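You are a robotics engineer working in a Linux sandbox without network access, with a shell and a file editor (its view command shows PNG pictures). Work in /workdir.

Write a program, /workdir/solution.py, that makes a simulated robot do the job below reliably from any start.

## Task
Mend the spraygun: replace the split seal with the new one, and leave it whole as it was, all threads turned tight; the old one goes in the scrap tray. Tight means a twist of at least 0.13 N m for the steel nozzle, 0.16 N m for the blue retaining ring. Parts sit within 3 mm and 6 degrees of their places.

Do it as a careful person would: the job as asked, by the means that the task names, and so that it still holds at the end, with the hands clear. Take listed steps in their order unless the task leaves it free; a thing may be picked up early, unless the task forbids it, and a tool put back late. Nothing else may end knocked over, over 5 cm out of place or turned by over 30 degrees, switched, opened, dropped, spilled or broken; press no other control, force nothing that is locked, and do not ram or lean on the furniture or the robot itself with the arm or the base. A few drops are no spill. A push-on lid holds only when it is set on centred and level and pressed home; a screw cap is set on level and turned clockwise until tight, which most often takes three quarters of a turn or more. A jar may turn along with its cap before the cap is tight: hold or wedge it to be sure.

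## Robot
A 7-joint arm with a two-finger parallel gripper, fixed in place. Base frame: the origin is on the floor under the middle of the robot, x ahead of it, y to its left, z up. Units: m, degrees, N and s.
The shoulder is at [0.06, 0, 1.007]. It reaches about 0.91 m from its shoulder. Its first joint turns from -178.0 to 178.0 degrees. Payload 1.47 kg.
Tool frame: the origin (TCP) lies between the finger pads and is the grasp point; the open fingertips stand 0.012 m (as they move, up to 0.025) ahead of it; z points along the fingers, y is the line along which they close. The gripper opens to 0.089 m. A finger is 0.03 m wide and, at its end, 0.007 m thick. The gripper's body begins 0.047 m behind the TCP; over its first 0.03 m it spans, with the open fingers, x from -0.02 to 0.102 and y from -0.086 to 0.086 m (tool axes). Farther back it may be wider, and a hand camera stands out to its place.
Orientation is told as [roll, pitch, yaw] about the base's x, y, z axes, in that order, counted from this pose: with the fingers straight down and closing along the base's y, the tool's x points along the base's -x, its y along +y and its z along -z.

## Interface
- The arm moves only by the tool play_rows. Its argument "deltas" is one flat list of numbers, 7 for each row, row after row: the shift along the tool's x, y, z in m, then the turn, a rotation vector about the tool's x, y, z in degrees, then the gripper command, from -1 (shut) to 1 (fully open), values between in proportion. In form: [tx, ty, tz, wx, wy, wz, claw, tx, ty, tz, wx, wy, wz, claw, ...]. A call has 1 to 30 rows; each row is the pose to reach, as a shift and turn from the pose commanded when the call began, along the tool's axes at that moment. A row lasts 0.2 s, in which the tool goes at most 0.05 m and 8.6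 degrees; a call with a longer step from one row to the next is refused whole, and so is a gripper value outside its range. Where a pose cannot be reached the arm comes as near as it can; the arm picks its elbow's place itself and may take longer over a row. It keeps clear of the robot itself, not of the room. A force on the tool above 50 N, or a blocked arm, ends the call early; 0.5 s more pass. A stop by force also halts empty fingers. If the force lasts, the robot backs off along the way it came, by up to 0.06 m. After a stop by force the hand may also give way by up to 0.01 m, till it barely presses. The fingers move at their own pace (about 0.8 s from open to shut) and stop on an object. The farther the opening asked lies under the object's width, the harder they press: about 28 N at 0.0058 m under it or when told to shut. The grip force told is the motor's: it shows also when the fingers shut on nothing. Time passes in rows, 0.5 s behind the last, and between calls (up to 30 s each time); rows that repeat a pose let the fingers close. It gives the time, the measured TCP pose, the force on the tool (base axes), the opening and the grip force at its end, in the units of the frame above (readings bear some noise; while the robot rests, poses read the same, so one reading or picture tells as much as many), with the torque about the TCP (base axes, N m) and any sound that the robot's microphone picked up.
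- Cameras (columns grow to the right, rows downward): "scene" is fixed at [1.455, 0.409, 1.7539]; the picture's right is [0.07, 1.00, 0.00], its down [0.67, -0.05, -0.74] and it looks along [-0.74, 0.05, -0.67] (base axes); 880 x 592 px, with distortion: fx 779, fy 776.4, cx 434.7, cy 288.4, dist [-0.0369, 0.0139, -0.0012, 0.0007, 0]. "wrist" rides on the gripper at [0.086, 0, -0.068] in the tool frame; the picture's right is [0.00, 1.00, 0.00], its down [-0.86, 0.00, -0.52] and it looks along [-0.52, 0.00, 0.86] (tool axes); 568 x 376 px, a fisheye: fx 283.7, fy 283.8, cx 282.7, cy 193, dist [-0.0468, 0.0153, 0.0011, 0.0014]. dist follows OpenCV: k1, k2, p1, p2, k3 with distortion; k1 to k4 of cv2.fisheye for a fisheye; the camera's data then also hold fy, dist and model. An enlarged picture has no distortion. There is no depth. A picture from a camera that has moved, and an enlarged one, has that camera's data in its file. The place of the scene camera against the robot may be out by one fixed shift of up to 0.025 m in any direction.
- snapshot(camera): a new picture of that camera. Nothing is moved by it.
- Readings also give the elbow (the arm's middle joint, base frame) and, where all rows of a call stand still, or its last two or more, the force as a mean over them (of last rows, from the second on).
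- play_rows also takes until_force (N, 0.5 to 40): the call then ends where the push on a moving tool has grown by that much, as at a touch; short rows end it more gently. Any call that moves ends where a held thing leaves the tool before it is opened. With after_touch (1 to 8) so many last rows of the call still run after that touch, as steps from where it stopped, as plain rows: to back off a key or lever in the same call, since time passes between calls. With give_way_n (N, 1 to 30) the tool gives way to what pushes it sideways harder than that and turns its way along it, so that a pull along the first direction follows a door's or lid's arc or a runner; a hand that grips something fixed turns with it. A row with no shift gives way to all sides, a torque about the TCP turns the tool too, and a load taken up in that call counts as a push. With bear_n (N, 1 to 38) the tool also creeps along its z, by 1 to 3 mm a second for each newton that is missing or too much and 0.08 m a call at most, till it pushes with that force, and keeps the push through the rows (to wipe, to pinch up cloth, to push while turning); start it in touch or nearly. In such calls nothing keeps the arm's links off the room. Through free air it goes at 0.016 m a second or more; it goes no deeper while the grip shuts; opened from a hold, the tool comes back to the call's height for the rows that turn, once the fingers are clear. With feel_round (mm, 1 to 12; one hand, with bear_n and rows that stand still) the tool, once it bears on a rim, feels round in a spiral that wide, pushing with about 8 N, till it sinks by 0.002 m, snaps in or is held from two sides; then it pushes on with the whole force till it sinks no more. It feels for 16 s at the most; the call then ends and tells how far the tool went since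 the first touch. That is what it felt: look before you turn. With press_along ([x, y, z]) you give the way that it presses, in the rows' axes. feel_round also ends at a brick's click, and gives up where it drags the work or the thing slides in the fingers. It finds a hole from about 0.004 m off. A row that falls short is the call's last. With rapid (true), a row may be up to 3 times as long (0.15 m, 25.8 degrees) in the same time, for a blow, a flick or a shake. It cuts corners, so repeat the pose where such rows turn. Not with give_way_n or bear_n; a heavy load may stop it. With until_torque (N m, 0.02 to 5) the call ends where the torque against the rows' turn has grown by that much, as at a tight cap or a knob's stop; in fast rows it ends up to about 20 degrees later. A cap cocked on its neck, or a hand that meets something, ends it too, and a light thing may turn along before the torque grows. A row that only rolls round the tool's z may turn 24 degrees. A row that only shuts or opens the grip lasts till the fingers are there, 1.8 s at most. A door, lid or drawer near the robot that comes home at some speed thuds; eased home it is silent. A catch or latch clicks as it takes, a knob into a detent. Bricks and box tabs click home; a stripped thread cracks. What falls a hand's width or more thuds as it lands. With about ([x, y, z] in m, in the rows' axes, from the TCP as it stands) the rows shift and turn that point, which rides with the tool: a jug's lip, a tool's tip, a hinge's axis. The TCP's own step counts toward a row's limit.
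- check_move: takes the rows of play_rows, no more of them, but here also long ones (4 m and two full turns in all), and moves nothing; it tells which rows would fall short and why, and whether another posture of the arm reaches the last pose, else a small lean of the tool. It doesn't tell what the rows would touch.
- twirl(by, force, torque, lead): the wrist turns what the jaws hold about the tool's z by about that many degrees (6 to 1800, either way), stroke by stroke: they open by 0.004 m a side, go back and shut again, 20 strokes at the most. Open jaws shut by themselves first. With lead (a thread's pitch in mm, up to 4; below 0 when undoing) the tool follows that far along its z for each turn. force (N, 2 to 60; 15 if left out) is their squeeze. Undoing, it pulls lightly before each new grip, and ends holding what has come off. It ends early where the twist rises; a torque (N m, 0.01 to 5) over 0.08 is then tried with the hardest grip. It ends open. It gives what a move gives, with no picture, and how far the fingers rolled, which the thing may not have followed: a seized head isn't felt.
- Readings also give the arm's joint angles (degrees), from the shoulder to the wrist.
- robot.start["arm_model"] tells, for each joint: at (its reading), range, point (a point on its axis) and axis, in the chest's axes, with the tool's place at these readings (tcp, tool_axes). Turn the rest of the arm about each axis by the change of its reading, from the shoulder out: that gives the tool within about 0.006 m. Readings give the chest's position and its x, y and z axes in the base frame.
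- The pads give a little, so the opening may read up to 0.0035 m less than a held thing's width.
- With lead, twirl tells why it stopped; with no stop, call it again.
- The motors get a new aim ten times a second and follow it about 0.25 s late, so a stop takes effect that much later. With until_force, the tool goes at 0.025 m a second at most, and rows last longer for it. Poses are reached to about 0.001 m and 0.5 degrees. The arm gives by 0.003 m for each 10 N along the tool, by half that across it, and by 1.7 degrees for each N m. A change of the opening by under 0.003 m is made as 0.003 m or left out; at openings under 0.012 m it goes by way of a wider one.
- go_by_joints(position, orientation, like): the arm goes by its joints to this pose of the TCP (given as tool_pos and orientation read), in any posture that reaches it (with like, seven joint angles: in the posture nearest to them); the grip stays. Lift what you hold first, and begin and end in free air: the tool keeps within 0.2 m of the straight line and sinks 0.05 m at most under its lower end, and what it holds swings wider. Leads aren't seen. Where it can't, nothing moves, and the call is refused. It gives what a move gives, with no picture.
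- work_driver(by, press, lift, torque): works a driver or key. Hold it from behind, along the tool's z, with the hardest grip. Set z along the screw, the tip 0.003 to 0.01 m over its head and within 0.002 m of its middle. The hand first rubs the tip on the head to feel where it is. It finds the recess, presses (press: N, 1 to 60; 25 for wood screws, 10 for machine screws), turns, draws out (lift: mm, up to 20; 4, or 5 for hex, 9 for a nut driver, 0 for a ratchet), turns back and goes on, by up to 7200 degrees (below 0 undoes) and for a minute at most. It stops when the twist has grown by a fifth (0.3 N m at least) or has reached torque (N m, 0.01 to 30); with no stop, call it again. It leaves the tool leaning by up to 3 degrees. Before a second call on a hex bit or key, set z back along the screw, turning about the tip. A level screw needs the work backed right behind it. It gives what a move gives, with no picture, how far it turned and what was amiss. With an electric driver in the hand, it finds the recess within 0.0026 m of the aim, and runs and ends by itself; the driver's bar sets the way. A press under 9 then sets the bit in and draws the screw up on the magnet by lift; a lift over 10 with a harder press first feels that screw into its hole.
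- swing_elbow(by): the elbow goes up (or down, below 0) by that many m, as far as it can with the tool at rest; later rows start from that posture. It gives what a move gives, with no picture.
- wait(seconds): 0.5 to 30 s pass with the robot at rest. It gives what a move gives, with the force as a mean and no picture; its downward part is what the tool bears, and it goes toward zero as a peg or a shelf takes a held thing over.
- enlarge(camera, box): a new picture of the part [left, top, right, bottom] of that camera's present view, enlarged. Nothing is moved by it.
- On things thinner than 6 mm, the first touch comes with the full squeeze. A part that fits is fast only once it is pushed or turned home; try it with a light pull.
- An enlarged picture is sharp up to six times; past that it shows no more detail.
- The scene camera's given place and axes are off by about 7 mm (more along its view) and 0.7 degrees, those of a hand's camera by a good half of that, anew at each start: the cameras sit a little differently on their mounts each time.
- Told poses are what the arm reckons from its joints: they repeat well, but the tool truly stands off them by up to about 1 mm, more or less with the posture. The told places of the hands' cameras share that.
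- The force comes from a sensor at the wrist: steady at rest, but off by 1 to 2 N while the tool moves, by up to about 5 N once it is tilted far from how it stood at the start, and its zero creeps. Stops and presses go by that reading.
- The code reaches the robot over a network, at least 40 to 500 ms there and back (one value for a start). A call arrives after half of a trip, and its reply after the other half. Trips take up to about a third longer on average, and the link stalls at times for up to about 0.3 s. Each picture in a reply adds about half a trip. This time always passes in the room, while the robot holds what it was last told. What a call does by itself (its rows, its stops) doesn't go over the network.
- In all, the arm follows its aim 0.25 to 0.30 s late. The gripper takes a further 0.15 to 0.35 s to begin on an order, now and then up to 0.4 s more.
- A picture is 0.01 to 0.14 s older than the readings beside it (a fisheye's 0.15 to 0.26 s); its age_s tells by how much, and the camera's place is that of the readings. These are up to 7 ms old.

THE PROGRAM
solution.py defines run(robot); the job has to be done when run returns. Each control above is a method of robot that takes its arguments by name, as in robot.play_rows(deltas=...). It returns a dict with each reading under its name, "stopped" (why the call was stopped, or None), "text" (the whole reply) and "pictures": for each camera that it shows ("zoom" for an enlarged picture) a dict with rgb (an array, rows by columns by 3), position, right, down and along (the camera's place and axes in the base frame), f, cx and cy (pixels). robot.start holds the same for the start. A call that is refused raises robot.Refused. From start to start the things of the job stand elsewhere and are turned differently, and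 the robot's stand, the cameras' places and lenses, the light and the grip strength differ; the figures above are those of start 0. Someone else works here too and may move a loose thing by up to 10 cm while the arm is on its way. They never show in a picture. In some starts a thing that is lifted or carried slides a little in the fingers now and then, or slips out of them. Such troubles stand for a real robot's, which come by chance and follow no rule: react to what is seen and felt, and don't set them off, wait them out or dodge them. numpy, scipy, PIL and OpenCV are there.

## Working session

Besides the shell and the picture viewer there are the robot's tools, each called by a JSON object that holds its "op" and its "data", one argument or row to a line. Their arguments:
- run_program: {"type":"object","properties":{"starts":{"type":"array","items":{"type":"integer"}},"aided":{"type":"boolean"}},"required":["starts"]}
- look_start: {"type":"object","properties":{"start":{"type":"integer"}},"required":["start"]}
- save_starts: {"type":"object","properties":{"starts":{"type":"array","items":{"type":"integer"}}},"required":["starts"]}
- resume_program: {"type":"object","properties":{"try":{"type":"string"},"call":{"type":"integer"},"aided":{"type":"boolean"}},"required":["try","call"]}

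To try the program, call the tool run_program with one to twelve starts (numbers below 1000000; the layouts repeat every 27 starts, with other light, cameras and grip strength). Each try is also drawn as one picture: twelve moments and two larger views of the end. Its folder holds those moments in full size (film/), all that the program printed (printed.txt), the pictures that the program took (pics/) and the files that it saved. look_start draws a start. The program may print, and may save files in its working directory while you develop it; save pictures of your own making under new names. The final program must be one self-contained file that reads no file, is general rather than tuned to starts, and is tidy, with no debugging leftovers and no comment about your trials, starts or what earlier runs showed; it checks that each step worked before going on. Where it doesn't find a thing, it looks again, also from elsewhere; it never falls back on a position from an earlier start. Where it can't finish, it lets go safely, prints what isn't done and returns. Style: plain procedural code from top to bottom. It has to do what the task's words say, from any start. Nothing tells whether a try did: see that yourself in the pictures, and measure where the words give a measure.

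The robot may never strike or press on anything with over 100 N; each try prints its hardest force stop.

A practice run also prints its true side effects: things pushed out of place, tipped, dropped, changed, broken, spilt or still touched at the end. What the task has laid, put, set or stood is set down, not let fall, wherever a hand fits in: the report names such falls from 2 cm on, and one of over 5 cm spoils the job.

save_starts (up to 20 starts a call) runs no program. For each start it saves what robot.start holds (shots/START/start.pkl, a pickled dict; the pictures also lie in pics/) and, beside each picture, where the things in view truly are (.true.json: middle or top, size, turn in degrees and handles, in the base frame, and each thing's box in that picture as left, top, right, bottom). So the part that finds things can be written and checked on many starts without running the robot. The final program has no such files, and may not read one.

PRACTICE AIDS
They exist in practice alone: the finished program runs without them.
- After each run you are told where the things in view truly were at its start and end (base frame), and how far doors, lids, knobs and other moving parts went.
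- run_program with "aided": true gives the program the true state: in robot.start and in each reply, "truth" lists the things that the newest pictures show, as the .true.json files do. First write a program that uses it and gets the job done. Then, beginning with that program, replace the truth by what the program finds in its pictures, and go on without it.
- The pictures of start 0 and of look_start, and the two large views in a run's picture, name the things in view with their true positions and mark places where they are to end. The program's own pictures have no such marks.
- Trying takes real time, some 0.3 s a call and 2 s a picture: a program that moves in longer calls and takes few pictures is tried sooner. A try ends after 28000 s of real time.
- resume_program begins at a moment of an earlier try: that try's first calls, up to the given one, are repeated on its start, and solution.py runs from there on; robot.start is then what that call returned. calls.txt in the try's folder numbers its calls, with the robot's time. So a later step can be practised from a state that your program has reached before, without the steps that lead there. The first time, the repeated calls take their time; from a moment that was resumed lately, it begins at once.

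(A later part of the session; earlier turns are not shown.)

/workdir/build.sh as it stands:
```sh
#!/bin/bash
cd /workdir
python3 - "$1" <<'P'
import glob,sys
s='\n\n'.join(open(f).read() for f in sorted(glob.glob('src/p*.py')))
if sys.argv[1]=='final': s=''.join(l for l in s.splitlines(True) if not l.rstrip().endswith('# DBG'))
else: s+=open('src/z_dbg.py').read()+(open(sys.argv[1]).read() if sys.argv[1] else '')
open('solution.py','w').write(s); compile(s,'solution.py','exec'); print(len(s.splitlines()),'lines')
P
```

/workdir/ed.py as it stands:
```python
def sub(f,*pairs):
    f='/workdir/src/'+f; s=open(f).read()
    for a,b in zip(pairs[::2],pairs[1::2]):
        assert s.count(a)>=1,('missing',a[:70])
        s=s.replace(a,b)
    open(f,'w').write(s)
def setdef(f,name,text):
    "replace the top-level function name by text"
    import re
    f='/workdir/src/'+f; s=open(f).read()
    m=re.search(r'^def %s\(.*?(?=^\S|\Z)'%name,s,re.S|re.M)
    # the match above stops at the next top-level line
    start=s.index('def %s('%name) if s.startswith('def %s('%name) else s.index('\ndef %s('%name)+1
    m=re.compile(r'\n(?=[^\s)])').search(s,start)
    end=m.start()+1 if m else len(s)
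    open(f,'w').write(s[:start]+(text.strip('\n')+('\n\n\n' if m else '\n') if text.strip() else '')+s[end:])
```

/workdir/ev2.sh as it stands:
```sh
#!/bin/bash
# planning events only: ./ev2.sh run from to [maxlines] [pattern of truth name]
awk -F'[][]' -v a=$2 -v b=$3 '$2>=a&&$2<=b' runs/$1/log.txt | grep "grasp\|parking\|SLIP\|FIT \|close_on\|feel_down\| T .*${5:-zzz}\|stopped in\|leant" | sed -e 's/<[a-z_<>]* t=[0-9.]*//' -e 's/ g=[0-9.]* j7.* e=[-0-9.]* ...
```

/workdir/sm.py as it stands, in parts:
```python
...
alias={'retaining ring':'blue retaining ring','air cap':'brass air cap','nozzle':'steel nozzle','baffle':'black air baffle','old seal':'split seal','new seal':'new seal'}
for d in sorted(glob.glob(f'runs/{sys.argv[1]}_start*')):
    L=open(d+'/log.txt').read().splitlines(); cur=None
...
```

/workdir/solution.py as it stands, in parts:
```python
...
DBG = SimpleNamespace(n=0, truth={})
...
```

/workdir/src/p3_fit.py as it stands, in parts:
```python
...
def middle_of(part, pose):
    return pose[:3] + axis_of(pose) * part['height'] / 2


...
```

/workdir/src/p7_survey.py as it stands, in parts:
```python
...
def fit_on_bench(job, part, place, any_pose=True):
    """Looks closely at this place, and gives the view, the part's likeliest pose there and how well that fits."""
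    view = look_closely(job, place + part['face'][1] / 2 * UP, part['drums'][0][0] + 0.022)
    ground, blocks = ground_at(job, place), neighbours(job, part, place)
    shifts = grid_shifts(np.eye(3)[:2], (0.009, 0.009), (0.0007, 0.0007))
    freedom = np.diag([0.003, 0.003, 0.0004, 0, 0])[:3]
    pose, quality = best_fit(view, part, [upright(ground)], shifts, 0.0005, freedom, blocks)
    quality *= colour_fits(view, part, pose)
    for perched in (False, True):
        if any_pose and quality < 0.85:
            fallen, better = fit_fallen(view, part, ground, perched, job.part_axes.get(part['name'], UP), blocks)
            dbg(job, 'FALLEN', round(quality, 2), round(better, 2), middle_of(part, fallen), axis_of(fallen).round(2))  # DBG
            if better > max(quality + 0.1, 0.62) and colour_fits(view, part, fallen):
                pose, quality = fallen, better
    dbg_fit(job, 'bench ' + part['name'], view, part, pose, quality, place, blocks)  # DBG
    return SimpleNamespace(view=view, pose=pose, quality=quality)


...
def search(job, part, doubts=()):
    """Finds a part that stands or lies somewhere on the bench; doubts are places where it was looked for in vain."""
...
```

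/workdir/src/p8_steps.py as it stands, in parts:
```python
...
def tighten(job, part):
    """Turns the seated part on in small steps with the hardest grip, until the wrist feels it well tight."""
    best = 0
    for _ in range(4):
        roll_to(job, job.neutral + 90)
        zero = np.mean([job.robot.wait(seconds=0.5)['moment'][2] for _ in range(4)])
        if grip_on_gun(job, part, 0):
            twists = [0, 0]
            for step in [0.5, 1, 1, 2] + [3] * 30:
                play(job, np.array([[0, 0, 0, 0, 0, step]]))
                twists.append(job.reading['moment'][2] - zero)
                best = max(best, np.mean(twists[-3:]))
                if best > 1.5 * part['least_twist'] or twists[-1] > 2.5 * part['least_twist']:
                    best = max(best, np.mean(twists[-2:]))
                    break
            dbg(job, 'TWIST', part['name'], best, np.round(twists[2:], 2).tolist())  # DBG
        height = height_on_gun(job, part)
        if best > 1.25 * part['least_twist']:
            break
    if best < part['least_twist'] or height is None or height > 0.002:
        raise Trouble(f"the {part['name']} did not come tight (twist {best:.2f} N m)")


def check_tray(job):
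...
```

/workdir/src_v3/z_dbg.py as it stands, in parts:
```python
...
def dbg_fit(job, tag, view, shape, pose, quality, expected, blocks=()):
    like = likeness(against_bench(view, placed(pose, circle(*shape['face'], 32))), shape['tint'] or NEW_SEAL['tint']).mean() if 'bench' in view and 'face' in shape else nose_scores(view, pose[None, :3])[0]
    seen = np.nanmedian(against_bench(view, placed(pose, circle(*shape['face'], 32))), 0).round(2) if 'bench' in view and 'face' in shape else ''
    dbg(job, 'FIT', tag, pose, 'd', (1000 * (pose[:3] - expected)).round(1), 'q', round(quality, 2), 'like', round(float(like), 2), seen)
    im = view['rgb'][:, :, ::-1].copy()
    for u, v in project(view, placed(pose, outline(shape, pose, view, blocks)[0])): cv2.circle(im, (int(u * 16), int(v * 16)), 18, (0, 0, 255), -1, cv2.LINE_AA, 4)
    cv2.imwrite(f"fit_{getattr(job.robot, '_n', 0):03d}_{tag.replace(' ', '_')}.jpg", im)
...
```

{"op": "run_program", "data": {
  "starts": [42,34,96,88,97,101,81,89,93,107,84,92],
  "aided": true
}}

```text
start 42: the program ran to its end; ended at 1221 s after 473 calls; force stops 0; side effects: none; picture: runs/022_start42/film.png
truly, at the start (base frame, m): new seal middle [0.555, 0.079, 0.744], turned -12.0 degrees; brass air cap middle [0.58, -0.04, 0.911], turned -90.0 degrees; steel nozzle middle [0.58, -0.04, 0.905], turned -90.0 degrees; blue retaining ring middle [0.58, -0.04, 0.883], turned -90.0 degrees; scrap tray top [0.622, -0.197, 0.744], turned -76.0 degrees
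truly, at the end (base frame, m): brass air cap middle [0.58, -0.04, 0.911], turned -92.0 degrees; steel nozzle middle [0.58, -0.04, 0.905], turned -50.0 degrees; blue retaining ring middle [0.58, -0.04, 0.883], turned -164.0 degrees; split seal middle [0.62, -0.194, 0.748], turned -115.0 degrees; scrap tray top [0.622, -0.197, 0.744], turned -76.0 degrees; scrap tray middle [0.622, -0.197, 0.751], turned -76.0 degrees
The baffle has slipped out of the fingers.
The retaining ring has slipped out of the fingers.
The spraygun has its new seal and is whole and tight again; the old seal is in the scrap tray.

start 34: the program ran to its end; ended at 1259 s after 571 calls; force stops 0; side effects: none; picture: runs/022_start34/film.png
truly, at the start (base frame, m): new seal middle [0.188, 0.568, 0.744], turned 147.0 degrees; brass air cap middle [0.297, 0.523, 0.911], turned -45.0 degrees; blue retaining ring middle [0.297, 0.523, 0.883], turned -45.0 degrees; scrap tray top [0.292, 0.338, 0.744], turned -23.0 degrees
truly, at the end (base frame, m): brass air cap middle [0.298, 0.523, 0.911], turned -45.0 degrees; steel nozzle middle [0.297, 0.523, 0.905], turned -119.0 degrees; blue retaining ring middle [0.297, 0.523, 0.883], turned 47.0 degrees; split seal middle [0.29, 0.339, 0.748], turned 28.0 degrees; scrap tray top [0.292, 0.338, 0.744], turned -23.0 degrees; scrap tray middle [0.292, 0.338, 0.751], turned -23.0 degrees
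The new seal has slipped out of the fingers.
The retaining ring has slipped out of the fingers.
The retaining ring has slipped out of the fingers.
The spraygun has its new seal and is whole and tight again; the old seal is in the scrap tray.

start 96: the program ran to its end; ended at 1269 s after 554 calls; force stops 0; side effects: none; picture: runs/022_start96/film.png
truly, at the start (base frame, m): new seal middle [0.555, 0.079, 0.744], turned -12.0 degrees; brass air cap middle [0.58, -0.04, 0.911], turned -90.0 degrees; blue retaining ring middle [0.58, -0.04, 0.883], turned -90.0 degrees; scrap tray top [0.622, -0.197, 0.744], turned -76.0 degrees; leaflet middle [0.492, -0.52, 0.873], turned -89.0 degrees
truly, at the end (base frame, m): brass air cap middle [0.58, -0.04, 0.911], turned -88.0 degrees; steel nozzle middle [0.58, -0.04, 0.905], turned -121.0 degrees; blue retaining ring middle [0.58, -0.04, 0.883], turned -11.0 degrees; split seal middle [0.621, -0.195, 0.748], turned -118.0 degrees; scrap tray top [0.622, -0.197, 0.744], turned -76.0 degrees; scrap tray middle [0.622, -0.197, 0.751], turned -76.0 degrees
The baffle has slipped out of the fingers.
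The air cap has slipped out of the fingers.
The retaining ring has slipped out of the fingers.
The spraygun has its new seal and is whole and tight again; the old seal is in the scrap tray.

start 88: the program ran to its end; ended at 1180 s after 490 calls; force stops 0; side effects: none; picture: runs/022_start88/film.png
truly, at the start (base frame, m): new seal middle [0.188, 0.568, 0.744], turned 147.0 degrees; brass air cap middle [0.297, 0.523, 0.911], turned -45.0 degrees; steel nozzle middle [0.297, 0.523, 0.905], turned -45.0 degrees; blue retaining ring middle [0.297, 0.523, 0.883], turned -45.0 degrees; scrap tray top [0.292, 0.338, 0.744], turned -23.0 degrees; leaflet middle [0.566, 0.139, 0.873], turned -38.0 degrees; scrap tray middle [0.292, 0.338, 0.751], turned -23.0 degrees
truly, at the end (base frame, m): brass air cap middle [0.297, 0.524, 0.911], turned -46.0 degrees; steel nozzle middle [0.297, 0.523, 0.905], turned 83.0 degrees; blue retaining ring middle [0.297, 0.523, 0.883], turned -19.0 degrees; split seal middle [0.289, 0.339, 0.748], turned -26.0 degrees; scrap tray top [0.292, 0.338, 0.744], turned -23.0 degrees; scrap tray middle [0.292, 0.338, 0.751], turned -23.0 degrees
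The retaining ring has slipped out of the fingers.
The nozzle has slipped out of the fingers.
The spraygun has its new seal and is whole and tight again; the old seal is in the scrap tray.

start 97: the program ran to its end; ended at 1373 s after 532 calls; force stops 0; side effects: gun baffle on the floor; picture: runs/022_start97/film.png
truly, at the start (base frame, m): new seal middle [0.499, 0.36, 0.744], turned -62.0 degrees; brass air cap middle [0.58, 0.241, 0.911], turned -45.0 degrees; blue retaining ring middle [0.58, 0.241, 0.883], turned -45.0 degrees; scrap tray top [0.659, 0.122, 0.744], turned -80.0 degrees; scrap tray middle [0.659, 0.122, 0.751], turned -80.0 degrees
truly, at the end (base frame, m): 
The new seal has slipped out of the fingers.
The baffle has slipped out of the fingers.
Stopped: the baffle was not found. Not done: fit the baffle, fit the nozzle, fit the air cap, fit the retaining ring, check the air cap and the scrap tray.

start 101: the program ran to its end; ended at 1161 s after 511 calls; force stops 0; side effects: none; picture: runs/022_start101/film.png
truly, at the start (base frame, m): new seal middle [0.456, 0.517, 0.744], turned 96.0 degrees; brass air cap middle [0.368, 0.594, 0.911], turned -45.0 degrees; blue retaining ring middle [0.368, 0.594, 0.883], turned -45.0 degrees; scrap tray top [0.264, 0.482, 0.744], turned 10.0 degrees
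truly, at the end (base frame, m): brass air cap middle [0.367, 0.594, 0.911], turned -46.0 degrees; steel nozzle middle [0.368, 0.594, 0.905], turned -89.0 degrees; blue retaining ring middle [0.368, 0.594, 0.883], turned 32.0 degrees; split seal middle [0.262, 0.482, 0.748], turned -41.0 degrees; scrap tray top [0.264, 0.482, 0.744], turned 10.0 degrees; scrap tray middle [0.264, 0.482, 0.751], turned 10.0 degrees
The old seal has slipped out of the fingers.
The old seal has slipped out of the fingers.
The nozzle has slipped out of the fingers.
The spraygun has its new seal and is whole and tight again; the old seal is in the scrap tray.

start 81: the program ran to its end; ended at 873 s after 370 calls; force stops 0; side effects: none; picture: runs/022_start81/film.png
truly, at the start (base frame, m): new seal middle [0.486, 0.574, 0.744], turned -114.0 degrees; brass air cap middle [0.368, 0.594, 0.911], turned -45.0 degrees; blue retaining ring middle [0.368, 0.594, 0.883], turned -45.0 degrees; scrap tray top [0.252, 0.492, 0.744], turned -77.0 degrees
truly, at the end (base frame, m): brass air cap middle [0.368, 0.594, 0.911], turned -47.0 degrees; steel nozzle middle [0.368, 0.594, 0.905], turned -43.0 degrees; blue retaining ring middle [0.368, 0.594, 0.883], turned 11.0 degrees; split seal middle [0.251, 0.493, 0.748], turned -122.0 degrees; scrap tray top [0.252, 0.492, 0.744], turned -77.0 degrees; scrap tray middle [0.252, 0.492, 0.751], turned -77.0 degrees
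The spraygun has its new seal and is whole and tight again; the old seal is in the scrap tray.

start 89: the program ran to its end; ended at 876 s after 389 calls; force stops 0; side effects: none; picture: runs/022_start89/film.png
truly, at the start (base frame, m): new seal middle [0.068, 0.671, 0.744], turned 32.0 degrees; brass air cap middle [0.191, 0.629, 0.911], turned -45.0 degrees; blue retaining ring middle [0.191, 0.629, 0.883], turned -45.0 degrees; scrap tray top [0.106, 0.519, 0.744], turned -29.0 degrees; scrap tray middle [0.106, 0.519, 0.751], turned -29.0 degrees
truly, at the end (base frame, m): brass air cap middle [0.191, 0.629, 0.911], turned -45.0 degrees; steel nozzle middle [0.191, 0.629, 0.905], turned -135.0 degrees; blue retaining ring middle [0.191, 0.629, 0.883], turned 28.0 degrees; split seal middle [0.104, 0.521, 0.748], turned 41.0 degrees; scrap tray top [0.106, 0.519, 0.744], turned -29.0 degrees; scrap tray middle [0.106, 0.519, 0.751], turned -29.0 degrees; leaflet middle [0.347, 0.3, 0.873], turned -49.0 degrees
The spraygun has its new seal and is whole and tight again; the old seal is in the scrap tray.

start 93: the program ran to its end; ended at 1081 s after 399 calls; force stops 0; side effects: gun seal old was dropped, not set down; picture: runs/022_start93/film.png
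truly, at the start (base frame, m): new seal middle [0.52, 0.246, 0.744], turned -42.0 degrees; brass air cap middle [0.537, 0.156, 0.911], turned 45.0 degrees; blue retaining ring middle [0.537, 0.156, 0.883], turned 45.0 degrees; scrap tray top [0.663, 0.097, 0.744], turned 41.0 degrees; folded white shorts middle [0.295, 0.402, 0.764], turned -134.0 degrees
truly, at the end (base frame, m): new seal middle [0.52, 0.246, 0.744], turned -42.0 degrees; black air baffle middle [0.577, 0.315, 0.745], turned 65.0 degrees; brass air cap middle [0.617, 0.237, 0.758], turned -55.0 degrees; steel nozzle middle [0.577, 0.037, 0.752], turned 26.0 degrees; blue retaining ring middle [0.408, 0.166, 0.756], turned 123.0 degrees; scrap tray top [0.663, 0.097, 0.744], turned 41.0 degrees; scrap tray middle [0.663, 0.097, 0.751], turned 41.0 degrees
The old seal has slipped out of the fingers.
Stopped: the old seal could not be picked up. Not done: take off the old seal, fit the new seal, fit the baffle, fit the nozzle, fit the air cap, fit the retaining ring, check the air cap and the scrap tray.

start 107: the program ran to its end; ended at 1174 s after 478 calls; force stops 0; side effects: none; picture: runs/022_start107/film.png
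truly, at the start (base frame, m): new seal middle [0.189, 0.549, 0.744], turned 43.0 degrees; brass air cap middle [0.27, 0.59, 0.911], turned 90.0 degrees; blue retaining ring middle [0.27, 0.59, 0.883], turned 90.0 degrees; scrap tray top [0.409, 0.578, 0.744], turned -57.0 degrees
truly, at the end (base frame, m): new seal middle [0.27, 0.591, 0.879], turned 46.0 degrees; black air baffle middle [0.383, 0.912, 0.759], turned -34.0 degrees; brass air cap middle [0.171, 0.671, 0.758], turned -10.0 degrees; steel nozzle middle [0.43, 0.482, 0.752], turned 111.0 degrees; blue retaining ring middle [0.129, 0.481, 0.756], turned 176.0 degrees; split seal middle [0.41, 0.578, 0.748], turned 33.0 degrees; scrap tray top [0.409, 0.578, 0.744], turned -57.0 degrees; scrap tray middle [0.409, 0.578, 0.751], turned -57.0 degrees
The new seal has slipped out of the fingers.
The baffle has slipped out of the fingers.
Stopped: the baffle lies out of reach. Not done: fit the baffle, fit the nozzle, fit the air cap, fit the retaining ring, check the air cap and the scrap tray.

start 84: the program ran to its end; ended at 1216 s after 530 calls; force stops 0; side effects: none; picture: runs/022_start84/film.png
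truly, at the start (base frame, m): new seal middle [0.046, 0.44, 0.744], turned 45.0 degrees; brass air cap middle [0.226, 0.523, 0.911], turned -45.0 degrees; blue retaining ring middle [0.226, 0.523, 0.883], turned -45.0 degrees; scrap tray top [0.269, 0.345, 0.744], turned -47.0 degrees; scrap tray middle [0.269, 0.345, 0.751], turned -47.0 degrees
truly, at the end (base frame, m): brass air cap middle [0.227, 0.523, 0.911], turned 134.0 degrees; steel nozzle middle [0.226, 0.523, 0.905], turned 133.0 degrees; blue retaining ring middle [0.226, 0.523, 0.883], turned 48.0 degrees; split seal middle [0.267, 0.348, 0.748], turned -115.0 degrees; scrap tray top [0.269, 0.345, 0.744], turned -47.0 degrees; scrap tray middle [0.269, 0.345, 0.751], turned -47.0 degrees
The nozzle has slipped out of the fingers.
The air cap has slipped out of the fingers.
The air cap has slipped out of the fingers.
The air cap has slipped out of the fingers.
The spraygun has its new seal and is whole and tight again; the old seal is in the scrap tray.

start 92: the program ran to its end; ended at 1011 s after 427 calls; force stops 0; side effects: none; picture: runs/022_start92/film.png
truly, at the start (base frame, m): new seal middle [0.045, 0.459, 0.744], turned 122.0 degrees; brass air cap middle [0.262, 0.488, 0.911], turned -45.0 degrees; blue retaining ring middle [0.262, 0.488, 0.883], turned -45.0 degrees; scrap tray top [0.186, 0.323, 0.744], turned -55.0 degrees; scrap tray middle [0.186, 0.323, 0.751], turned -55.0 degrees
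truly, at the end (base frame, m): brass air cap middle [0.262, 0.488, 0.911], turned -46.0 degrees; steel nozzle middle [0.262, 0.488, 0.905], turned -9.0 degrees; blue retaining ring middle [0.262, 0.488, 0.883], turned 46.0 degrees; split seal middle [0.187, 0.326, 0.748], turned -96.0 degrees; scrap tray top [0.186, 0.323, 0.744], turned -55.0 degrees; scrap tray middle [0.186, 0.323, 0.751], turned -55.0 degrees
The new seal has slipped out of the fingers.
The spraygun has its new seal and is whole and tight again; the old seal is in the scrap tray.
```

```bash
cd /workdir; for s in 42 34 96 88 97 101 93 107 84 92; do python3 - $s <<'EOF'
import sys,re
s=sys.argv[1]
alias={'retaining ring':'blue retaining ring','air cap':'brass air cap','nozzle':'steel nozzle','baffle':'black air baffle','old seal':'split seal','new seal':'new seal'}
L=open(f'runs/022_start{s}/log.txt').read().splitlines()
for i,l in enumerate(L):
    m=re.search(r'\[(\d+)\] SLIP (.*)',l)
    if m:
        name=m.group(2); inj=any('DROP' in x for x in L[i-6:i]); T=None; g=[]; end=None
        for x in L[i-3:]:
            n=int(x[1:x.index(']')])
            if ' T '+alias[name] in x and not g: T=re.sub(r' \[[^[]*$','',x.split(alias[name])[1])
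            if '] grasp' in x and name in x: g.append('g'+re.search(r'lean (\S+)',x).group(1)[:-2])
            if '] parking low' in x: g.append('low')
            if n>int(m.group(1)) and ('FIT hand '+name in x or 'SLIP' in x or 'FIT gun' in x and name not in x): end=n; break
        print(s,m.group(1),end,name,'inj' if inj else 'NATURAL',T,' '.join(g))
EOF
done; ./ev2.sh 022_start93 160 400 45 "split"
```

```text
42 160 174 baffle inj  [0.479, -0.19, 0.745] -94.0 0 
42 343 369 retaining ring inj  [0.465, -0.102, 0.756] -167.0 0 g0
34 191 217 new seal inj  [0.185, 0.527, 0.744] -92.0 0 g0
34 355 380 retaining ring inj  [0.164, 0.471, 0.756] 56.0 0 g0
34 380 467 retaining ring inj  [0.133, 0.486, 0.765] 58.0 90 g45 low g0
96 144 158 baffle inj  [0.484, -0.177, 0.745] -102.0 0 
96 296 371 air cap NATURAL  [0.397, -0.046, 0.756] -146.0 134 g0 low g-22 low g0
96 395 420 retaining ring NATURAL  [0.479, 0.02, 0.756] -23.0 0 g0
88 68 87 retaining ring inj  [0.195, 0.481, 0.765] -33.0 90 
88 127 139 nozzle inj  [0.297, 0.523, 0.96] 58.0 0 
97 200 241 new seal NATURAL  [0.502, 0.339, 0.744] 42.0 180 g0 g0
97 295 None baffle inj None g-16
101 167 191 old seal inj  [0.262, 0.481, 0.748] -32.0 0 g0
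101 195 212 old seal inj  [0.255, 0.477, 0.748] -42.0 0 g0
101 307 339 nozzle inj  [0.172, 0.558, 0.752] -76.0 0 g0
93 182 None old seal inj  [0.134, -0.109, 0.05] -66.0 180 g0 g0 g0 g0 g0 g0 g0 g0 g0 g0 g0 g0 g0 g0 g0 g0 g0 g0 g0 g0
107 189 215 new seal inj  [0.179, 0.547, 0.744] 48.0 0 g0
107 243 None baffle inj  [0.383, 0.912, 0.759] -34.0 90 g0
84 117 128 nozzle NATURAL  [0.114, 0.444, 0.752] 144.0 0 
84 304 386 air cap inj  [0.067, 0.394, 0.757] -129.0 99 g0 g-22 low g0
84 386 413 air cap inj  [0.076, 0.413, 0.758] 59.0 0 g0 g0
84 413 444 air cap NATURAL  [0.056, 0.417, 0.758] 91.0 0 g0 g0
92 196 208 new seal inj  [0.261, 0.488, 0.953] 112.0 0 
[160] FIT hand baffle [0.5382 0.1565 0.9501 0.0016 0.0009] q 0.96
[160] parking baffle lean -0.0 off 0.0 axis [-0. -0. -1.] w (0.034, 0.034) [0.5782 0.3161 0.7403] -111.6391 0.1475
[165] . feel_down p=[0.578, 0.3154, 0.7663] o=[-0.2, -0.2, -111.4] F=[0.7, -0.1, 0.4] w=0.034 stop 18
[168] FIT bench baffle [0.5779 0.3158 0.7402] q 0.98
[174] FIT gun old seal [0.5385 0.1562 0.8753] q 0.88
[177] . feel_down p=[0.5388, 0.156, 0.9016] o=[0.1, 0.0, -111.2] F=[0.6, 0.1, 0.2] w=0.044 
[178] . close_on p=[0.5388, 0.156, 0.9016] o=[0.1, 0.0, -111.2] F=[0.6, 0.0, 0.2] w=0.0296 
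[178] T split seal [0.538, 0.156, 0.879] 45.0 0 [0.875, 0.883]
[179] . close_on p=[0.5388, 0.156, 0.9016] o=[0.1, 0.0, -111.2] F=[0.5, -0.3, 0.4] w=0.0296 
[180] T split seal [0.537, 0.156, 0.909] 45.0 0 [0.905, 0.913]
[181] T split seal [0.537, 0.156, 0.912] 45.0 0 [0.908, 0.916]
[182] T split seal [0.134, -0.109, 0.05] -66.0 180 [0.046, 0.054]
[182] SLIP old seal
[186] FIT gun old seal [0.5378 0.1553 0.8912] q 0.19
[190] FIT bench old seal [0.5739 0.0392 0.7403] q 0.42
[191] FIT bench old seal [0.8015 0.2236 0.7403] q 0.09
[192] FIT bench old seal [0.5811 0.1948 0.7403] q 0.38
[193] FIT bench old seal [0.2838 0.3131 0.7403] q 0.35
[194] FIT bench old seal [0.8069 0.2181 0.7403] q 0.11
[195] FIT bench old seal [0.5739 0.0393 0.7404] q 0.39
[196] FIT bench old seal [0.6754 0.0353 0.7402] q 0.39
[197] FIT bench old seal [0.7192 0.0769 0.7404] q 0.33
[202] FIT bench old seal [0.4907 0.3996 0.7403] q 0.36
[203] FIT bench old seal [0.5761 0.0367 0.7399] q 0.3
[204] FIT bench old seal [0.7245 0.0801 0.7402] q 0.39
[205] FIT bench old seal [0.6764 0.037 0.7402] q 0.44
[206] FIT bench old seal [0.577 0.0377 0.7404] q 0.43
[207] FIT bench old seal [ 0.6144 0.2357 0.7403 -0.0088 0.083 ] q 0.74
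[208] FIT bench old seal [ 0.5657 0.3021 0.7802 -0.0016 -0.0003] q 0.73
[209] FIT bench old seal [ 0.412 0.1905 0.7567 1.4711 -0.3178] q 0.64
[215] FIT bench old seal [0.5732 0.0396 0.7403] q 0.43
[216] FIT bench old seal [0.2944 0.3103 0.74 ] q 0.35
[217] FIT bench old seal [0.8215 0.2029 0.7403] q 0.12
[218] FIT bench old seal [0.5809 0.1952 0.7403] q 0.36
[219] FIT bench old seal [ 0.4175 0.1868 0.7554 -1.5711 -0.3202] q 0.69
[220] FIT bench old seal [0.5732 0.0396 0.7405] q 0.37
[221] FIT bench old seal [ 0.4032 0.183 0.7552 -1.4982 -0.5479] q 0.7
[222] FIT bench old seal [0.6213 0.2503 0.7403] q 0.26
[228] FIT bench old seal [0.4232 0.4406 0.74 ] q 0.32
[229] FIT bench old seal [0.5837 0.2021 0.7403] q 0.38
[230] FIT bench old seal [0.7335 0.4695 0.7401] q 0.27
[231] FIT bench old seal [0.8819 0.4362 0.7402] q 0.07
[232] FIT bench old seal [0.5801 0.3097 0.7403 0.0028 0.0513] q 0.69
[233] FIT bench old seal [ 0.6185 0.2317 0.7468 0.0483 -0.268 ] q 0.64
[234] FIT bench old seal [0.5775 0.0377 0.7401] q 0.3
```

```bash
cd /workdir; python3 - <<'EOF'
from ed import *
sub('p7_survey.py',"""                pose, quality = fallen, better
    dbg_fit(job, 'bench '""","""                pose, quality = fallen, better
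    if any(np.linalg.norm((middle_of(part, pose) - middle)[:2]) < 1.4 * half[0] for middle, _, half in blocks):
        quality *= 0.8
    dbg_fit(job, 'bench '""")
EOF
python3 - <<'EOF'
import re,glob,numpy as np
for f in sorted(glob.glob('/workdir/runs/0[12]*/log.txt')):
    T={}; held=0; out=[]
    L=open(f).read().splitlines()
    for l in L:
        n=int(l[1:l.index(']')])
        m=re.match(r'\[\d+\] +T (.*?) (\[.*?\])',l)
        w=re.search(r' p=(\[.*?\])',l)
        if w: tcp=np.array(eval(w.group(1)))
        if m:
            p=np.array(eval(m.group(2))); k=m.group(1)
            if k in T and abs(p[2]-T[k][2])<0.004 and np.linalg.norm(p-T[k])>0.015 and (p[2]<0.77 and tcp[2]>0.86 or 'leaflet' in k or 'tray' in k): out.append((n,k,T[k].tolist(),p.tolist()))
            T[k]=p
    if out: print(f.split('/')[-2],out[:3])
EOF
```

```text
Traceback (most recent call last):
  File "<stdin>", line 6, in <module>
ValueError: invalid literal for int() with base 10: 'ool_pos: [0.226, 0.5237, 0.9222'
```

```bash
cd /workdir; python3 - <<'EOF'
import re,glob,numpy as np
for f in sorted(glob.glob('/workdir/runs/0[12]*/log.txt')):
    T={}; held=0; out=[]; tcp=np.zeros(3)
    L=open(f).read().splitlines()
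    for l in L:
        if not re.match(r'\[\d+\]',l): continue
        n=int(l[1:l.index(']')])
        m=re.match(r'\[\d+\] +T (.*?) (\[.*?\])',l)
        w=re.search(r' p=(\[.*?\])',l)
        if w: tcp=np.array(eval(w.group(1)))
        if m:
            p=np.array(eval(m.group(2))); k=m.group(1)
            if k in T and abs(p[2]-T[k][2])<0.002 and np.linalg.norm(p-T[k])>0.015 and (p[2]<0.77 and tcp[2]>0.86 or 'leaflet' in k or 'tray' in k): out.append((n,k,T[k].tolist()[:2],p.tolist()[:2]))
            T[k]=p
    if out and '020_' not in f: print(f.split('/')[-2],out[:2])
EOF
```

```text
(no output)
```

```bash
cd /workdir; python3 - <<'EOF'
import re,glob,numpy as np
cnt=0
for f in sorted(glob.glob('/workdir/runs/0[12]*/log.txt')):
    T={}; out=[]; tcp=np.zeros(3)
    if '020_' in f: continue
    L=open(f).read().splitlines(); cnt+=1
    for l in L:
        if not re.match(r'\[\d+\]',l): continue
        n=int(l[1:l.index(']')])
        m=re.match(r'\[\d+\] +T (.*?) (\[.*?\])',l)
        w=re.search(r' p=(\[.*?\])',l)
        if w: tcp=np.array(eval(w.group(1)))
        if m:
            p=np.array(eval(m.group(2))); k=m.group(1)
            if k in T and abs(p[2]-T[k][2])<0.002 and np.linalg.norm(p-T[k])>0.012 and p[2]<0.76 and np.linalg.norm(tcp-p)>0.045: out.append((n,k,T[k].tolist()[:2],p.tolist()[:2],tcp.round(2).tolist()))
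            T[k]=p
    if out: print(f.split('/')[-2],out[:2])
print(cnt)
EOF
./build.sh final
```

```text
018_start39 [(229, 'steel nozzle', [0.587, 0.036], [0.627, 0.0], [0.59, 0.04, 0.81])]
018_start43 [(207, 'black air baffle', [0.569, 0.03], [0.514, 0.043], [0.57, 0.03, 0.81]), (208, 'black air baffle', [0.514, 0.043], [0.479, 0.052], [0.57, 0.03, 0.77])]
022_start101 [(229, 'new seal', [0.456, 0.517], [0.48, 0.441], [0.46, 0.52, 0.77])]
022_start92 [(184, 'blue retaining ring', [0.131, 0.478], [0.115, 0.531], [0.05, 0.46, 0.82])]
36
1674 lines
```

```bash
cd /workdir; python3 - <<'EOF'
from ed import *
sub('p8_steps.py',"""did not come tight (twist {best:.2f} N m)")
""","""did not come tight (twist {best:.2f} N m)")
    print(f"The {part['name']} is tight at {best:.2f} N m.")
""")
EOF
./build.sh final; cp -r src src_v4; cp solution.py final_v4.py; grep -c "dbg\|DBG\|truth" solution.py
```

```text
1675 lines
0
```

{"op": "run_program", "data": {
  "starts": [108,109,110,111,112,113,114,115,116,117,118,119]
}}

```text
start 108: the program ran to its end; ended at 1054 s after 438 calls; force stops 0; side effects: none; picture: runs/023_start108/film.png
truly, at the start (base frame, m): new seal middle [0.486, 0.573, 0.744], turned -114.0 degrees; brass air cap middle [0.368, 0.594, 0.911], turned -45.0 degrees; blue retaining ring middle [0.368, 0.594, 0.883], turned -45.0 degrees; scrap tray top [0.252, 0.492, 0.744], turned -77.0 degrees
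truly, at the end (base frame, m): brass air cap middle [0.368, 0.594, 0.911], turned -45.0 degrees; steel nozzle middle [0.368, 0.594, 0.905], turned -56.0 degrees; blue retaining ring middle [0.368, 0.594, 0.883], turned -77.0 degrees; split seal middle [0.251, 0.494, 0.748], turned -118.0 degrees; scrap tray top [0.252, 0.492, 0.744], turned -77.0 degrees; scrap tray middle [0.252, 0.492, 0.751], turned -77.0 degrees
The nozzle is tight at 0.24 N m.
The retaining ring is tight at 0.28 N m.
The spraygun has its new seal and is whole and tight again; the old seal is in the scrap tray.

start 109: the program ran to its end; ended at 1061 s after 396 calls; force stops 0; side effects: none; picture: runs/023_start109/film.png
truly, at the start (base frame, m): new seal middle [0.661, 0.111, 0.744], turned -27.0 degrees; brass air cap middle [0.58, 0.21, 0.911], turned -90.0 degrees; blue retaining ring middle [0.58, 0.21, 0.883], turned -90.0 degrees; scrap tray top [0.441, 0.174, 0.744], turned -77.0 degrees
truly, at the end (base frame, m): brass air cap middle [0.581, 0.21, 0.911], turned -91.0 degrees; steel nozzle middle [0.58, 0.21, 0.905], turned -152.0 degrees; blue retaining ring middle [0.58, 0.21, 0.883], turned -27.0 degrees; split seal middle [0.441, 0.176, 0.748], turned -24.0 degrees; scrap tray top [0.441, 0.174, 0.744], turned -77.0 degrees; scrap tray middle [0.441, 0.174, 0.751], turned -77.0 degrees
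The nozzle is tight at 0.25 N m.
The retaining ring is tight at 0.25 N m.
The spraygun has its new seal and is whole and tight again; the old seal is in the scrap tray.

start 110: the program ran to its end; ended at 1038 s after 467 calls; force stops 0; side effects: none; picture: runs/023_start110/film.png
truly, at the start (base frame, m): new seal middle [0.216, 0.512, 0.744], turned 83.0 degrees; brass air cap middle [0.262, 0.629, 0.911], turned -45.0 degrees; blue retaining ring middle [0.262, 0.629, 0.883], turned -45.0 degrees; scrap tray top [0.381, 0.555, 0.744], turned -46.0 degrees
truly, at the end (base frame, m): brass air cap middle [0.262, 0.629, 0.911], turned -44.0 degrees; blue retaining ring middle [0.262, 0.629, 0.883], turned 53.0 degrees; split seal middle [0.384, 0.554, 0.748], turned 155.0 degrees; scrap tray top [0.381, 0.555, 0.744], turned -46.0 degrees; scrap tray middle [0.381, 0.555, 0.751], turned -46.0 degrees
The baffle has slipped out of the fingers.
The nozzle is tight at 0.27 N m.
The retaining ring is tight at 0.26 N m.
The spraygun has its new seal and is whole and tight again; the old seal is in the scrap tray.

start 111: the program ran to its end; ended at 901 s after 369 calls; force stops 0; side effects: none; picture: runs/023_start111/film.png
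truly, at the start (base frame, m): new seal middle [0.046, 0.44, 0.744], turned 45.0 degrees; brass air cap middle [0.226, 0.523, 0.911], turned -45.0 degrees; blue retaining ring middle [0.226, 0.523, 0.883], turned -45.0 degrees; scrap tray top [0.269, 0.345, 0.744], turned -47.0 degrees; leaflet middle [0.524, 0.169, 0.873], turned -46.0 degrees; scrap tray middle [0.269, 0.345, 0.751], turned -47.0 degrees
truly, at the end (base frame, m): brass air cap middle [0.227, 0.523, 0.911], turned -46.0 degrees; steel nozzle middle [0.226, 0.523, 0.905], turned -74.0 degrees; blue retaining ring middle [0.226, 0.523, 0.883], turned -128.0 degrees; split seal middle [0.268, 0.346, 0.748], turned 5.0 degrees; scrap tray top [0.269, 0.345, 0.744], turned -47.0 degrees; scrap tray middle [0.269, 0.345, 0.751], turned -47.0 degrees
The nozzle is tight at 0.21 N m.
The retaining ring is tight at 0.26 N m.
The spraygun has its new seal and is whole and tight again; the old seal is in the scrap tray.

start 112: the program ran to its end; ended at 950 s after 445 calls; force stops 0; side effects: none; picture: runs/023_start112/film.png
truly, at the start (base frame, m): new seal middle [0.115, 0.422, 0.744], turned -46.0 degrees; brass air cap middle [0.262, 0.488, 0.911], turned -45.0 degrees; blue retaining ring middle [0.262, 0.488, 0.883], turned -45.0 degrees; scrap tray top [0.204, 0.359, 0.744], turned 49.0 degrees
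truly, at the end (base frame, m): brass air cap middle [0.262, 0.487, 0.911], turned -48.0 degrees; steel nozzle middle [0.262, 0.488, 0.905], turned -147.0 degrees; blue retaining ring middle [0.262, 0.488, 0.883], turned 36.0 degrees; split seal middle [0.204, 0.361, 0.748], turned -87.0 degrees; scrap tray top [0.204, 0.359, 0.744], turned 49.0 degrees; scrap tray middle [0.204, 0.359, 0.751], turned 49.0 degrees
The nozzle is tight at 0.24 N m.
The retaining ring is tight at 0.27 N m.
The spraygun has its new seal and is whole and tight again; the old seal is in the scrap tray.

start 113: the program ran to its end; ended at 1199 s after 525 calls; force stops 0; side effects: none; picture: runs/023_start113/film.png
truly, at the start (base frame, m): new seal middle [0.268, 0.457, 0.744], turned 42.0 degrees; brass air cap middle [0.368, 0.523, 0.911], turned -45.0 degrees; blue retaining ring middle [0.368, 0.523, 0.883], turned -45.0 degrees; scrap tray top [0.39, 0.367, 0.744], turned -69.0 degrees; scrap tray middle [0.39, 0.367, 0.751], turned -69.0 degrees
truly, at the end (base frame, m): brass air cap middle [0.367, 0.523, 0.911], turned -45.0 degrees; steel nozzle middle [0.368, 0.523, 0.905], turned -59.0 degrees; blue retaining ring middle [0.368, 0.523, 0.883], turned -171.0 degrees; split seal middle [0.389, 0.368, 0.748], turned -143.0 degrees; scrap tray top [0.39, 0.367, 0.744], turned -69.0 degrees; scrap tray middle [0.39, 0.367, 0.751], turned -69.0 degrees
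The retaining ring has slipped out of the fingers.
The nozzle is tight at 0.26 N m.
The retaining ring is tight at 0.28 N m.
The spraygun has its new seal and is whole and tight again; the old seal is in the scrap tray.

start 114: the program ran to its end; ended at 1081 s after 469 calls; force stops 0; side effects: none; picture: runs/023_start114/film.png
truly, at the start (base frame, m): new seal middle [0.063, 0.56, 0.744], turned 91.0 degrees; brass air cap middle [0.191, 0.629, 0.911], turned -45.0 degrees; blue retaining ring middle [0.191, 0.629, 0.883], turned -45.0 degrees; scrap tray top [0.254, 0.469, 0.744], turned -40.0 degrees
truly, at the end (base frame, m): brass air cap middle [0.191, 0.63, 0.911], turned -46.0 degrees; steel nozzle middle [0.191, 0.629, 0.905], turned -53.0 degrees; blue retaining ring middle [0.191, 0.629, 0.883], turned 2.0 degrees; split seal middle [0.256, 0.469, 0.748], turned 176.0 degrees; scrap tray top [0.254, 0.469, 0.744], turned -40.0 degrees; scrap tray middle [0.254, 0.469, 0.751], turned -40.0 degrees
The air cap has slipped out of the fingers.
The nozzle has slipped out of the fingers.
The nozzle is tight at 0.23 N m.
The retaining ring has slipped out of the fingers.
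The retaining ring is tight at 0.28 N m.
The spraygun has its new seal and is whole and tight again; the old seal is in the scrap tray.

start 115: the program ran to its end; ended at 992 s after 388 calls; force stops 0; side effects: none; picture: runs/023_start115/film.png
truly, at the start (base frame, m): new seal middle [0.188, 0.568, 0.744], turned 147.0 degrees; brass air cap middle [0.297, 0.523, 0.911], turned -45.0 degrees; blue retaining ring middle [0.297, 0.523, 0.883], turned -45.0 degrees; scrap tray top [0.292, 0.338, 0.744], turned -23.0 degrees
truly, at the end (base frame, m): brass air cap middle [0.297, 0.523, 0.911], turned -44.0 degrees; steel nozzle middle [0.297, 0.523, 0.905], turned -115.0 degrees; blue retaining ring middle [0.297, 0.523, 0.883], turned 64.0 degrees; split seal middle [0.29, 0.338, 0.748], turned -36.0 degrees; scrap tray top [0.292, 0.338, 0.744], turned -23.0 degrees; scrap tray middle [0.292, 0.338, 0.751], turned -23.0 degrees
The nozzle is tight at 0.21 N m.
The retaining ring is tight at 0.27 N m.
The spraygun has its new seal and is whole and tight again; the old seal is in the scrap tray.

start 116: the program ran to its end; ended at 889 s after 393 calls; force stops 0; side effects: none; picture: runs/023_start116/film.png
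truly, at the start (base frame, m): new seal middle [0.068, 0.671, 0.744], turned 32.0 degrees; brass air cap middle [0.191, 0.629, 0.911], turned -45.0 degrees; blue retaining ring middle [0.191, 0.629, 0.883], turned -45.0 degrees; scrap tray top [0.106, 0.519, 0.744], turned -29.0 degrees; leaflet middle [0.347, 0.3, 0.873], turned -49.0 degrees; scrap tray middle [0.106, 0.519, 0.751], turned -29.0 degrees
truly, at the end (base frame, m): brass air cap middle [0.191, 0.629, 0.911], turned -46.0 degrees; steel nozzle middle [0.191, 0.629, 0.905], turned -19.0 degrees; blue retaining ring middle [0.191, 0.629, 0.883], turned 8.0 degrees; split seal middle [0.104, 0.518, 0.748], turned 0.0 degrees; scrap tray top [0.106, 0.519, 0.744], turned -29.0 degrees; scrap tray middle [0.106, 0.519, 0.751], turned -29.0 degrees; leaflet middle [0.347, 0.3, 0.873], turned -49.0 degrees
The nozzle is tight at 0.23 N m.
The retaining ring is tight at 0.27 N m.
The spraygun has its new seal and is whole and tight again; the old seal is in the scrap tray.

start 117: the program ran to its end; ended at 934 s after 456 calls; force stops 0; side effects: none; picture: runs/023_start117/film.png
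truly, at the start (base frame, m): new seal middle [0.141, 0.49, 0.744], turned 11.0 degrees; brass air cap middle [0.262, 0.488, 0.911], turned -45.0 degrees; blue retaining ring middle [0.262, 0.488, 0.883], turned -45.0 degrees; scrap tray top [0.277, 0.321, 0.744], turned -34.0 degrees
truly, at the end (base frame, m): brass air cap middle [0.262, 0.488, 0.911], turned -45.0 degrees; steel nozzle middle [0.262, 0.488, 0.905], turned -139.0 degrees; blue retaining ring middle [0.262, 0.488, 0.883], turned 53.0 degrees; split seal middle [0.277, 0.323, 0.748], turned 21.0 degrees; scrap tray top [0.277, 0.321, 0.744], turned -34.0 degrees; scrap tray middle [0.277, 0.321, 0.751], turned -34.0 degrees
The nozzle is tight at 0.26 N m.
The retaining ring is tight at 0.29 N m.
The spraygun has its new seal and is whole and tight again; the old seal is in the scrap tray.

start 118: the program ran to its end; ended at 1015 s after 389 calls; force stops 0; side effects: none; picture: runs/023_start118/film.png
truly, at the start (base frame, m): new seal middle [0.673, 0.247, 0.744], turned -161.0 degrees; brass air cap middle [0.58, 0.16, 0.911], turned -90.0 degrees; blue retaining ring middle [0.58, 0.16, 0.883], turned -90.0 degrees; scrap tray top [0.457, 0.033, 0.744], turned -56.0 degrees
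truly, at the end (base frame, m): brass air cap middle [0.58, 0.16, 0.911], turned -90.0 degrees; steel nozzle middle [0.58, 0.16, 0.905], turned -87.0 degrees; blue retaining ring middle [0.58, 0.16, 0.883], turned 54.0 degrees; split seal middle [0.456, 0.034, 0.748], turned -74.0 degrees; scrap tray top [0.457, 0.033, 0.744], turned -56.0 degrees; scrap tray middle [0.457, 0.033, 0.751], turned -56.0 degrees
The new seal has slipped out of the fingers.
The nozzle is tight at 0.22 N m.
The retaining ring is tight at 0.27 N m.
The spraygun has its new seal and is whole and tight again; the old seal is in the scrap tray.

start 119: the program ran to its end; ended at 909 s after 372 calls; force stops 0; side effects: none; picture: runs/023_start119/film.png
truly, at the start (base frame, m): new seal middle [0.045, 0.459, 0.744], turned 122.0 degrees; brass air cap middle [0.262, 0.488, 0.911], turned -45.0 degrees; blue retaining ring middle [0.262, 0.488, 0.883], turned -45.0 degrees; scrap tray top [0.186, 0.323, 0.744], turned -55.0 degrees
truly, at the end (base frame, m): brass air cap middle [0.262, 0.488, 0.911], turned -46.0 degrees; steel nozzle middle [0.262, 0.488, 0.905], turned -48.0 degrees; blue retaining ring middle [0.262, 0.488, 0.883], turned 51.0 degrees; split seal middle [0.185, 0.326, 0.748], turned -85.0 degrees; scrap tray top [0.186, 0.323, 0.744], turned -55.0 degrees; scrap tray middle [0.186, 0.323, 0.751], turned -55.0 degrees
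The nozzle is tight at 0.21 N m.
The retaining ring is tight at 0.26 N m.
The spraygun has its new seal and is whole and tight again; the old seal is in the scrap tray.
```

```bash
cd /workdir; ls runs/023_start114/film | head -20; python3 -c "
import cv2; print(cv2.imread('runs/023_start114/film.png').shape)"
```

```text
00_0s.png
01_22s.png
02_43s.png
03_72s.png
04_199s.png
05_235s.png
06_383s.png
07_450s.png
08_560s.png
09_740s.png
10_866s.png
11_1081s.png
(1000, 1280, 3)
```

View /workdir/runs/023_start114/film.png

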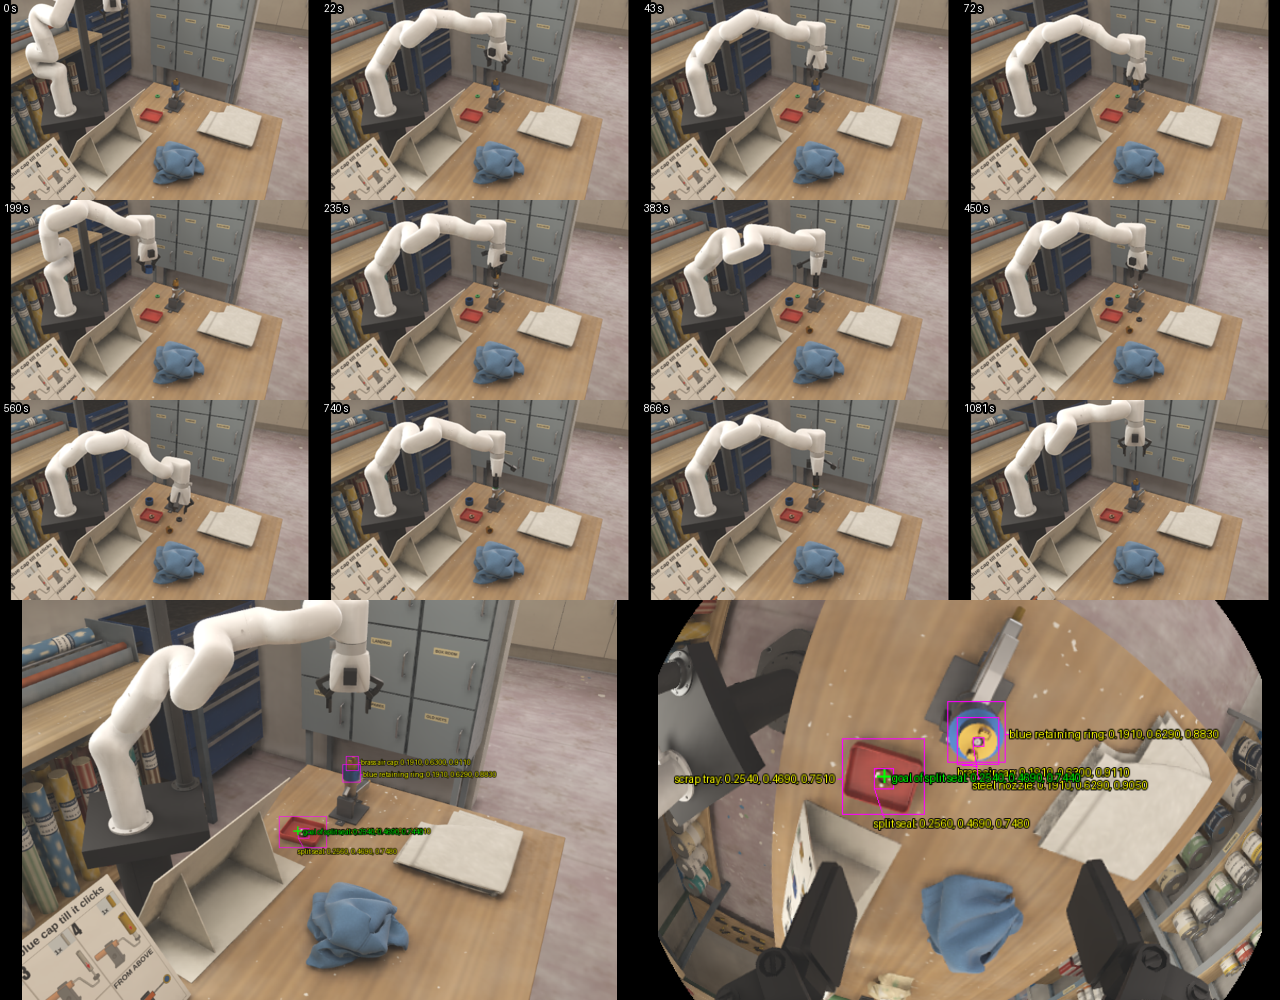

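```bash
cd /workdir; cat > ends.py <<'EOF'
"end views of a run's films: python3 ends.py RUN"
import sys,glob,cv2,numpy as np
ims=[]
for d in sorted(glob.glob(f'runs/{sys.argv[1]}_start*')):
    im=cv2.resize(cv2.imread(d+'/film.png')[600:1000,680:1240],(392,280),interpolation=cv2.INTER_AREA)
    cv2.putText(im,d.split('start')[1],(5,20),0,0.7,(0,255,255),2); ims.append(im)
ims+=[np.zeros_like(ims[0])]*(-len(ims)%4)
cv2.imwrite('v/a.png',np.vstack([np.hstack(ims[i:i+4]) for i in range(0,len(ims),4)]))
EOF
python3 ends.py 023 && echo ok
```

```text
ok
```

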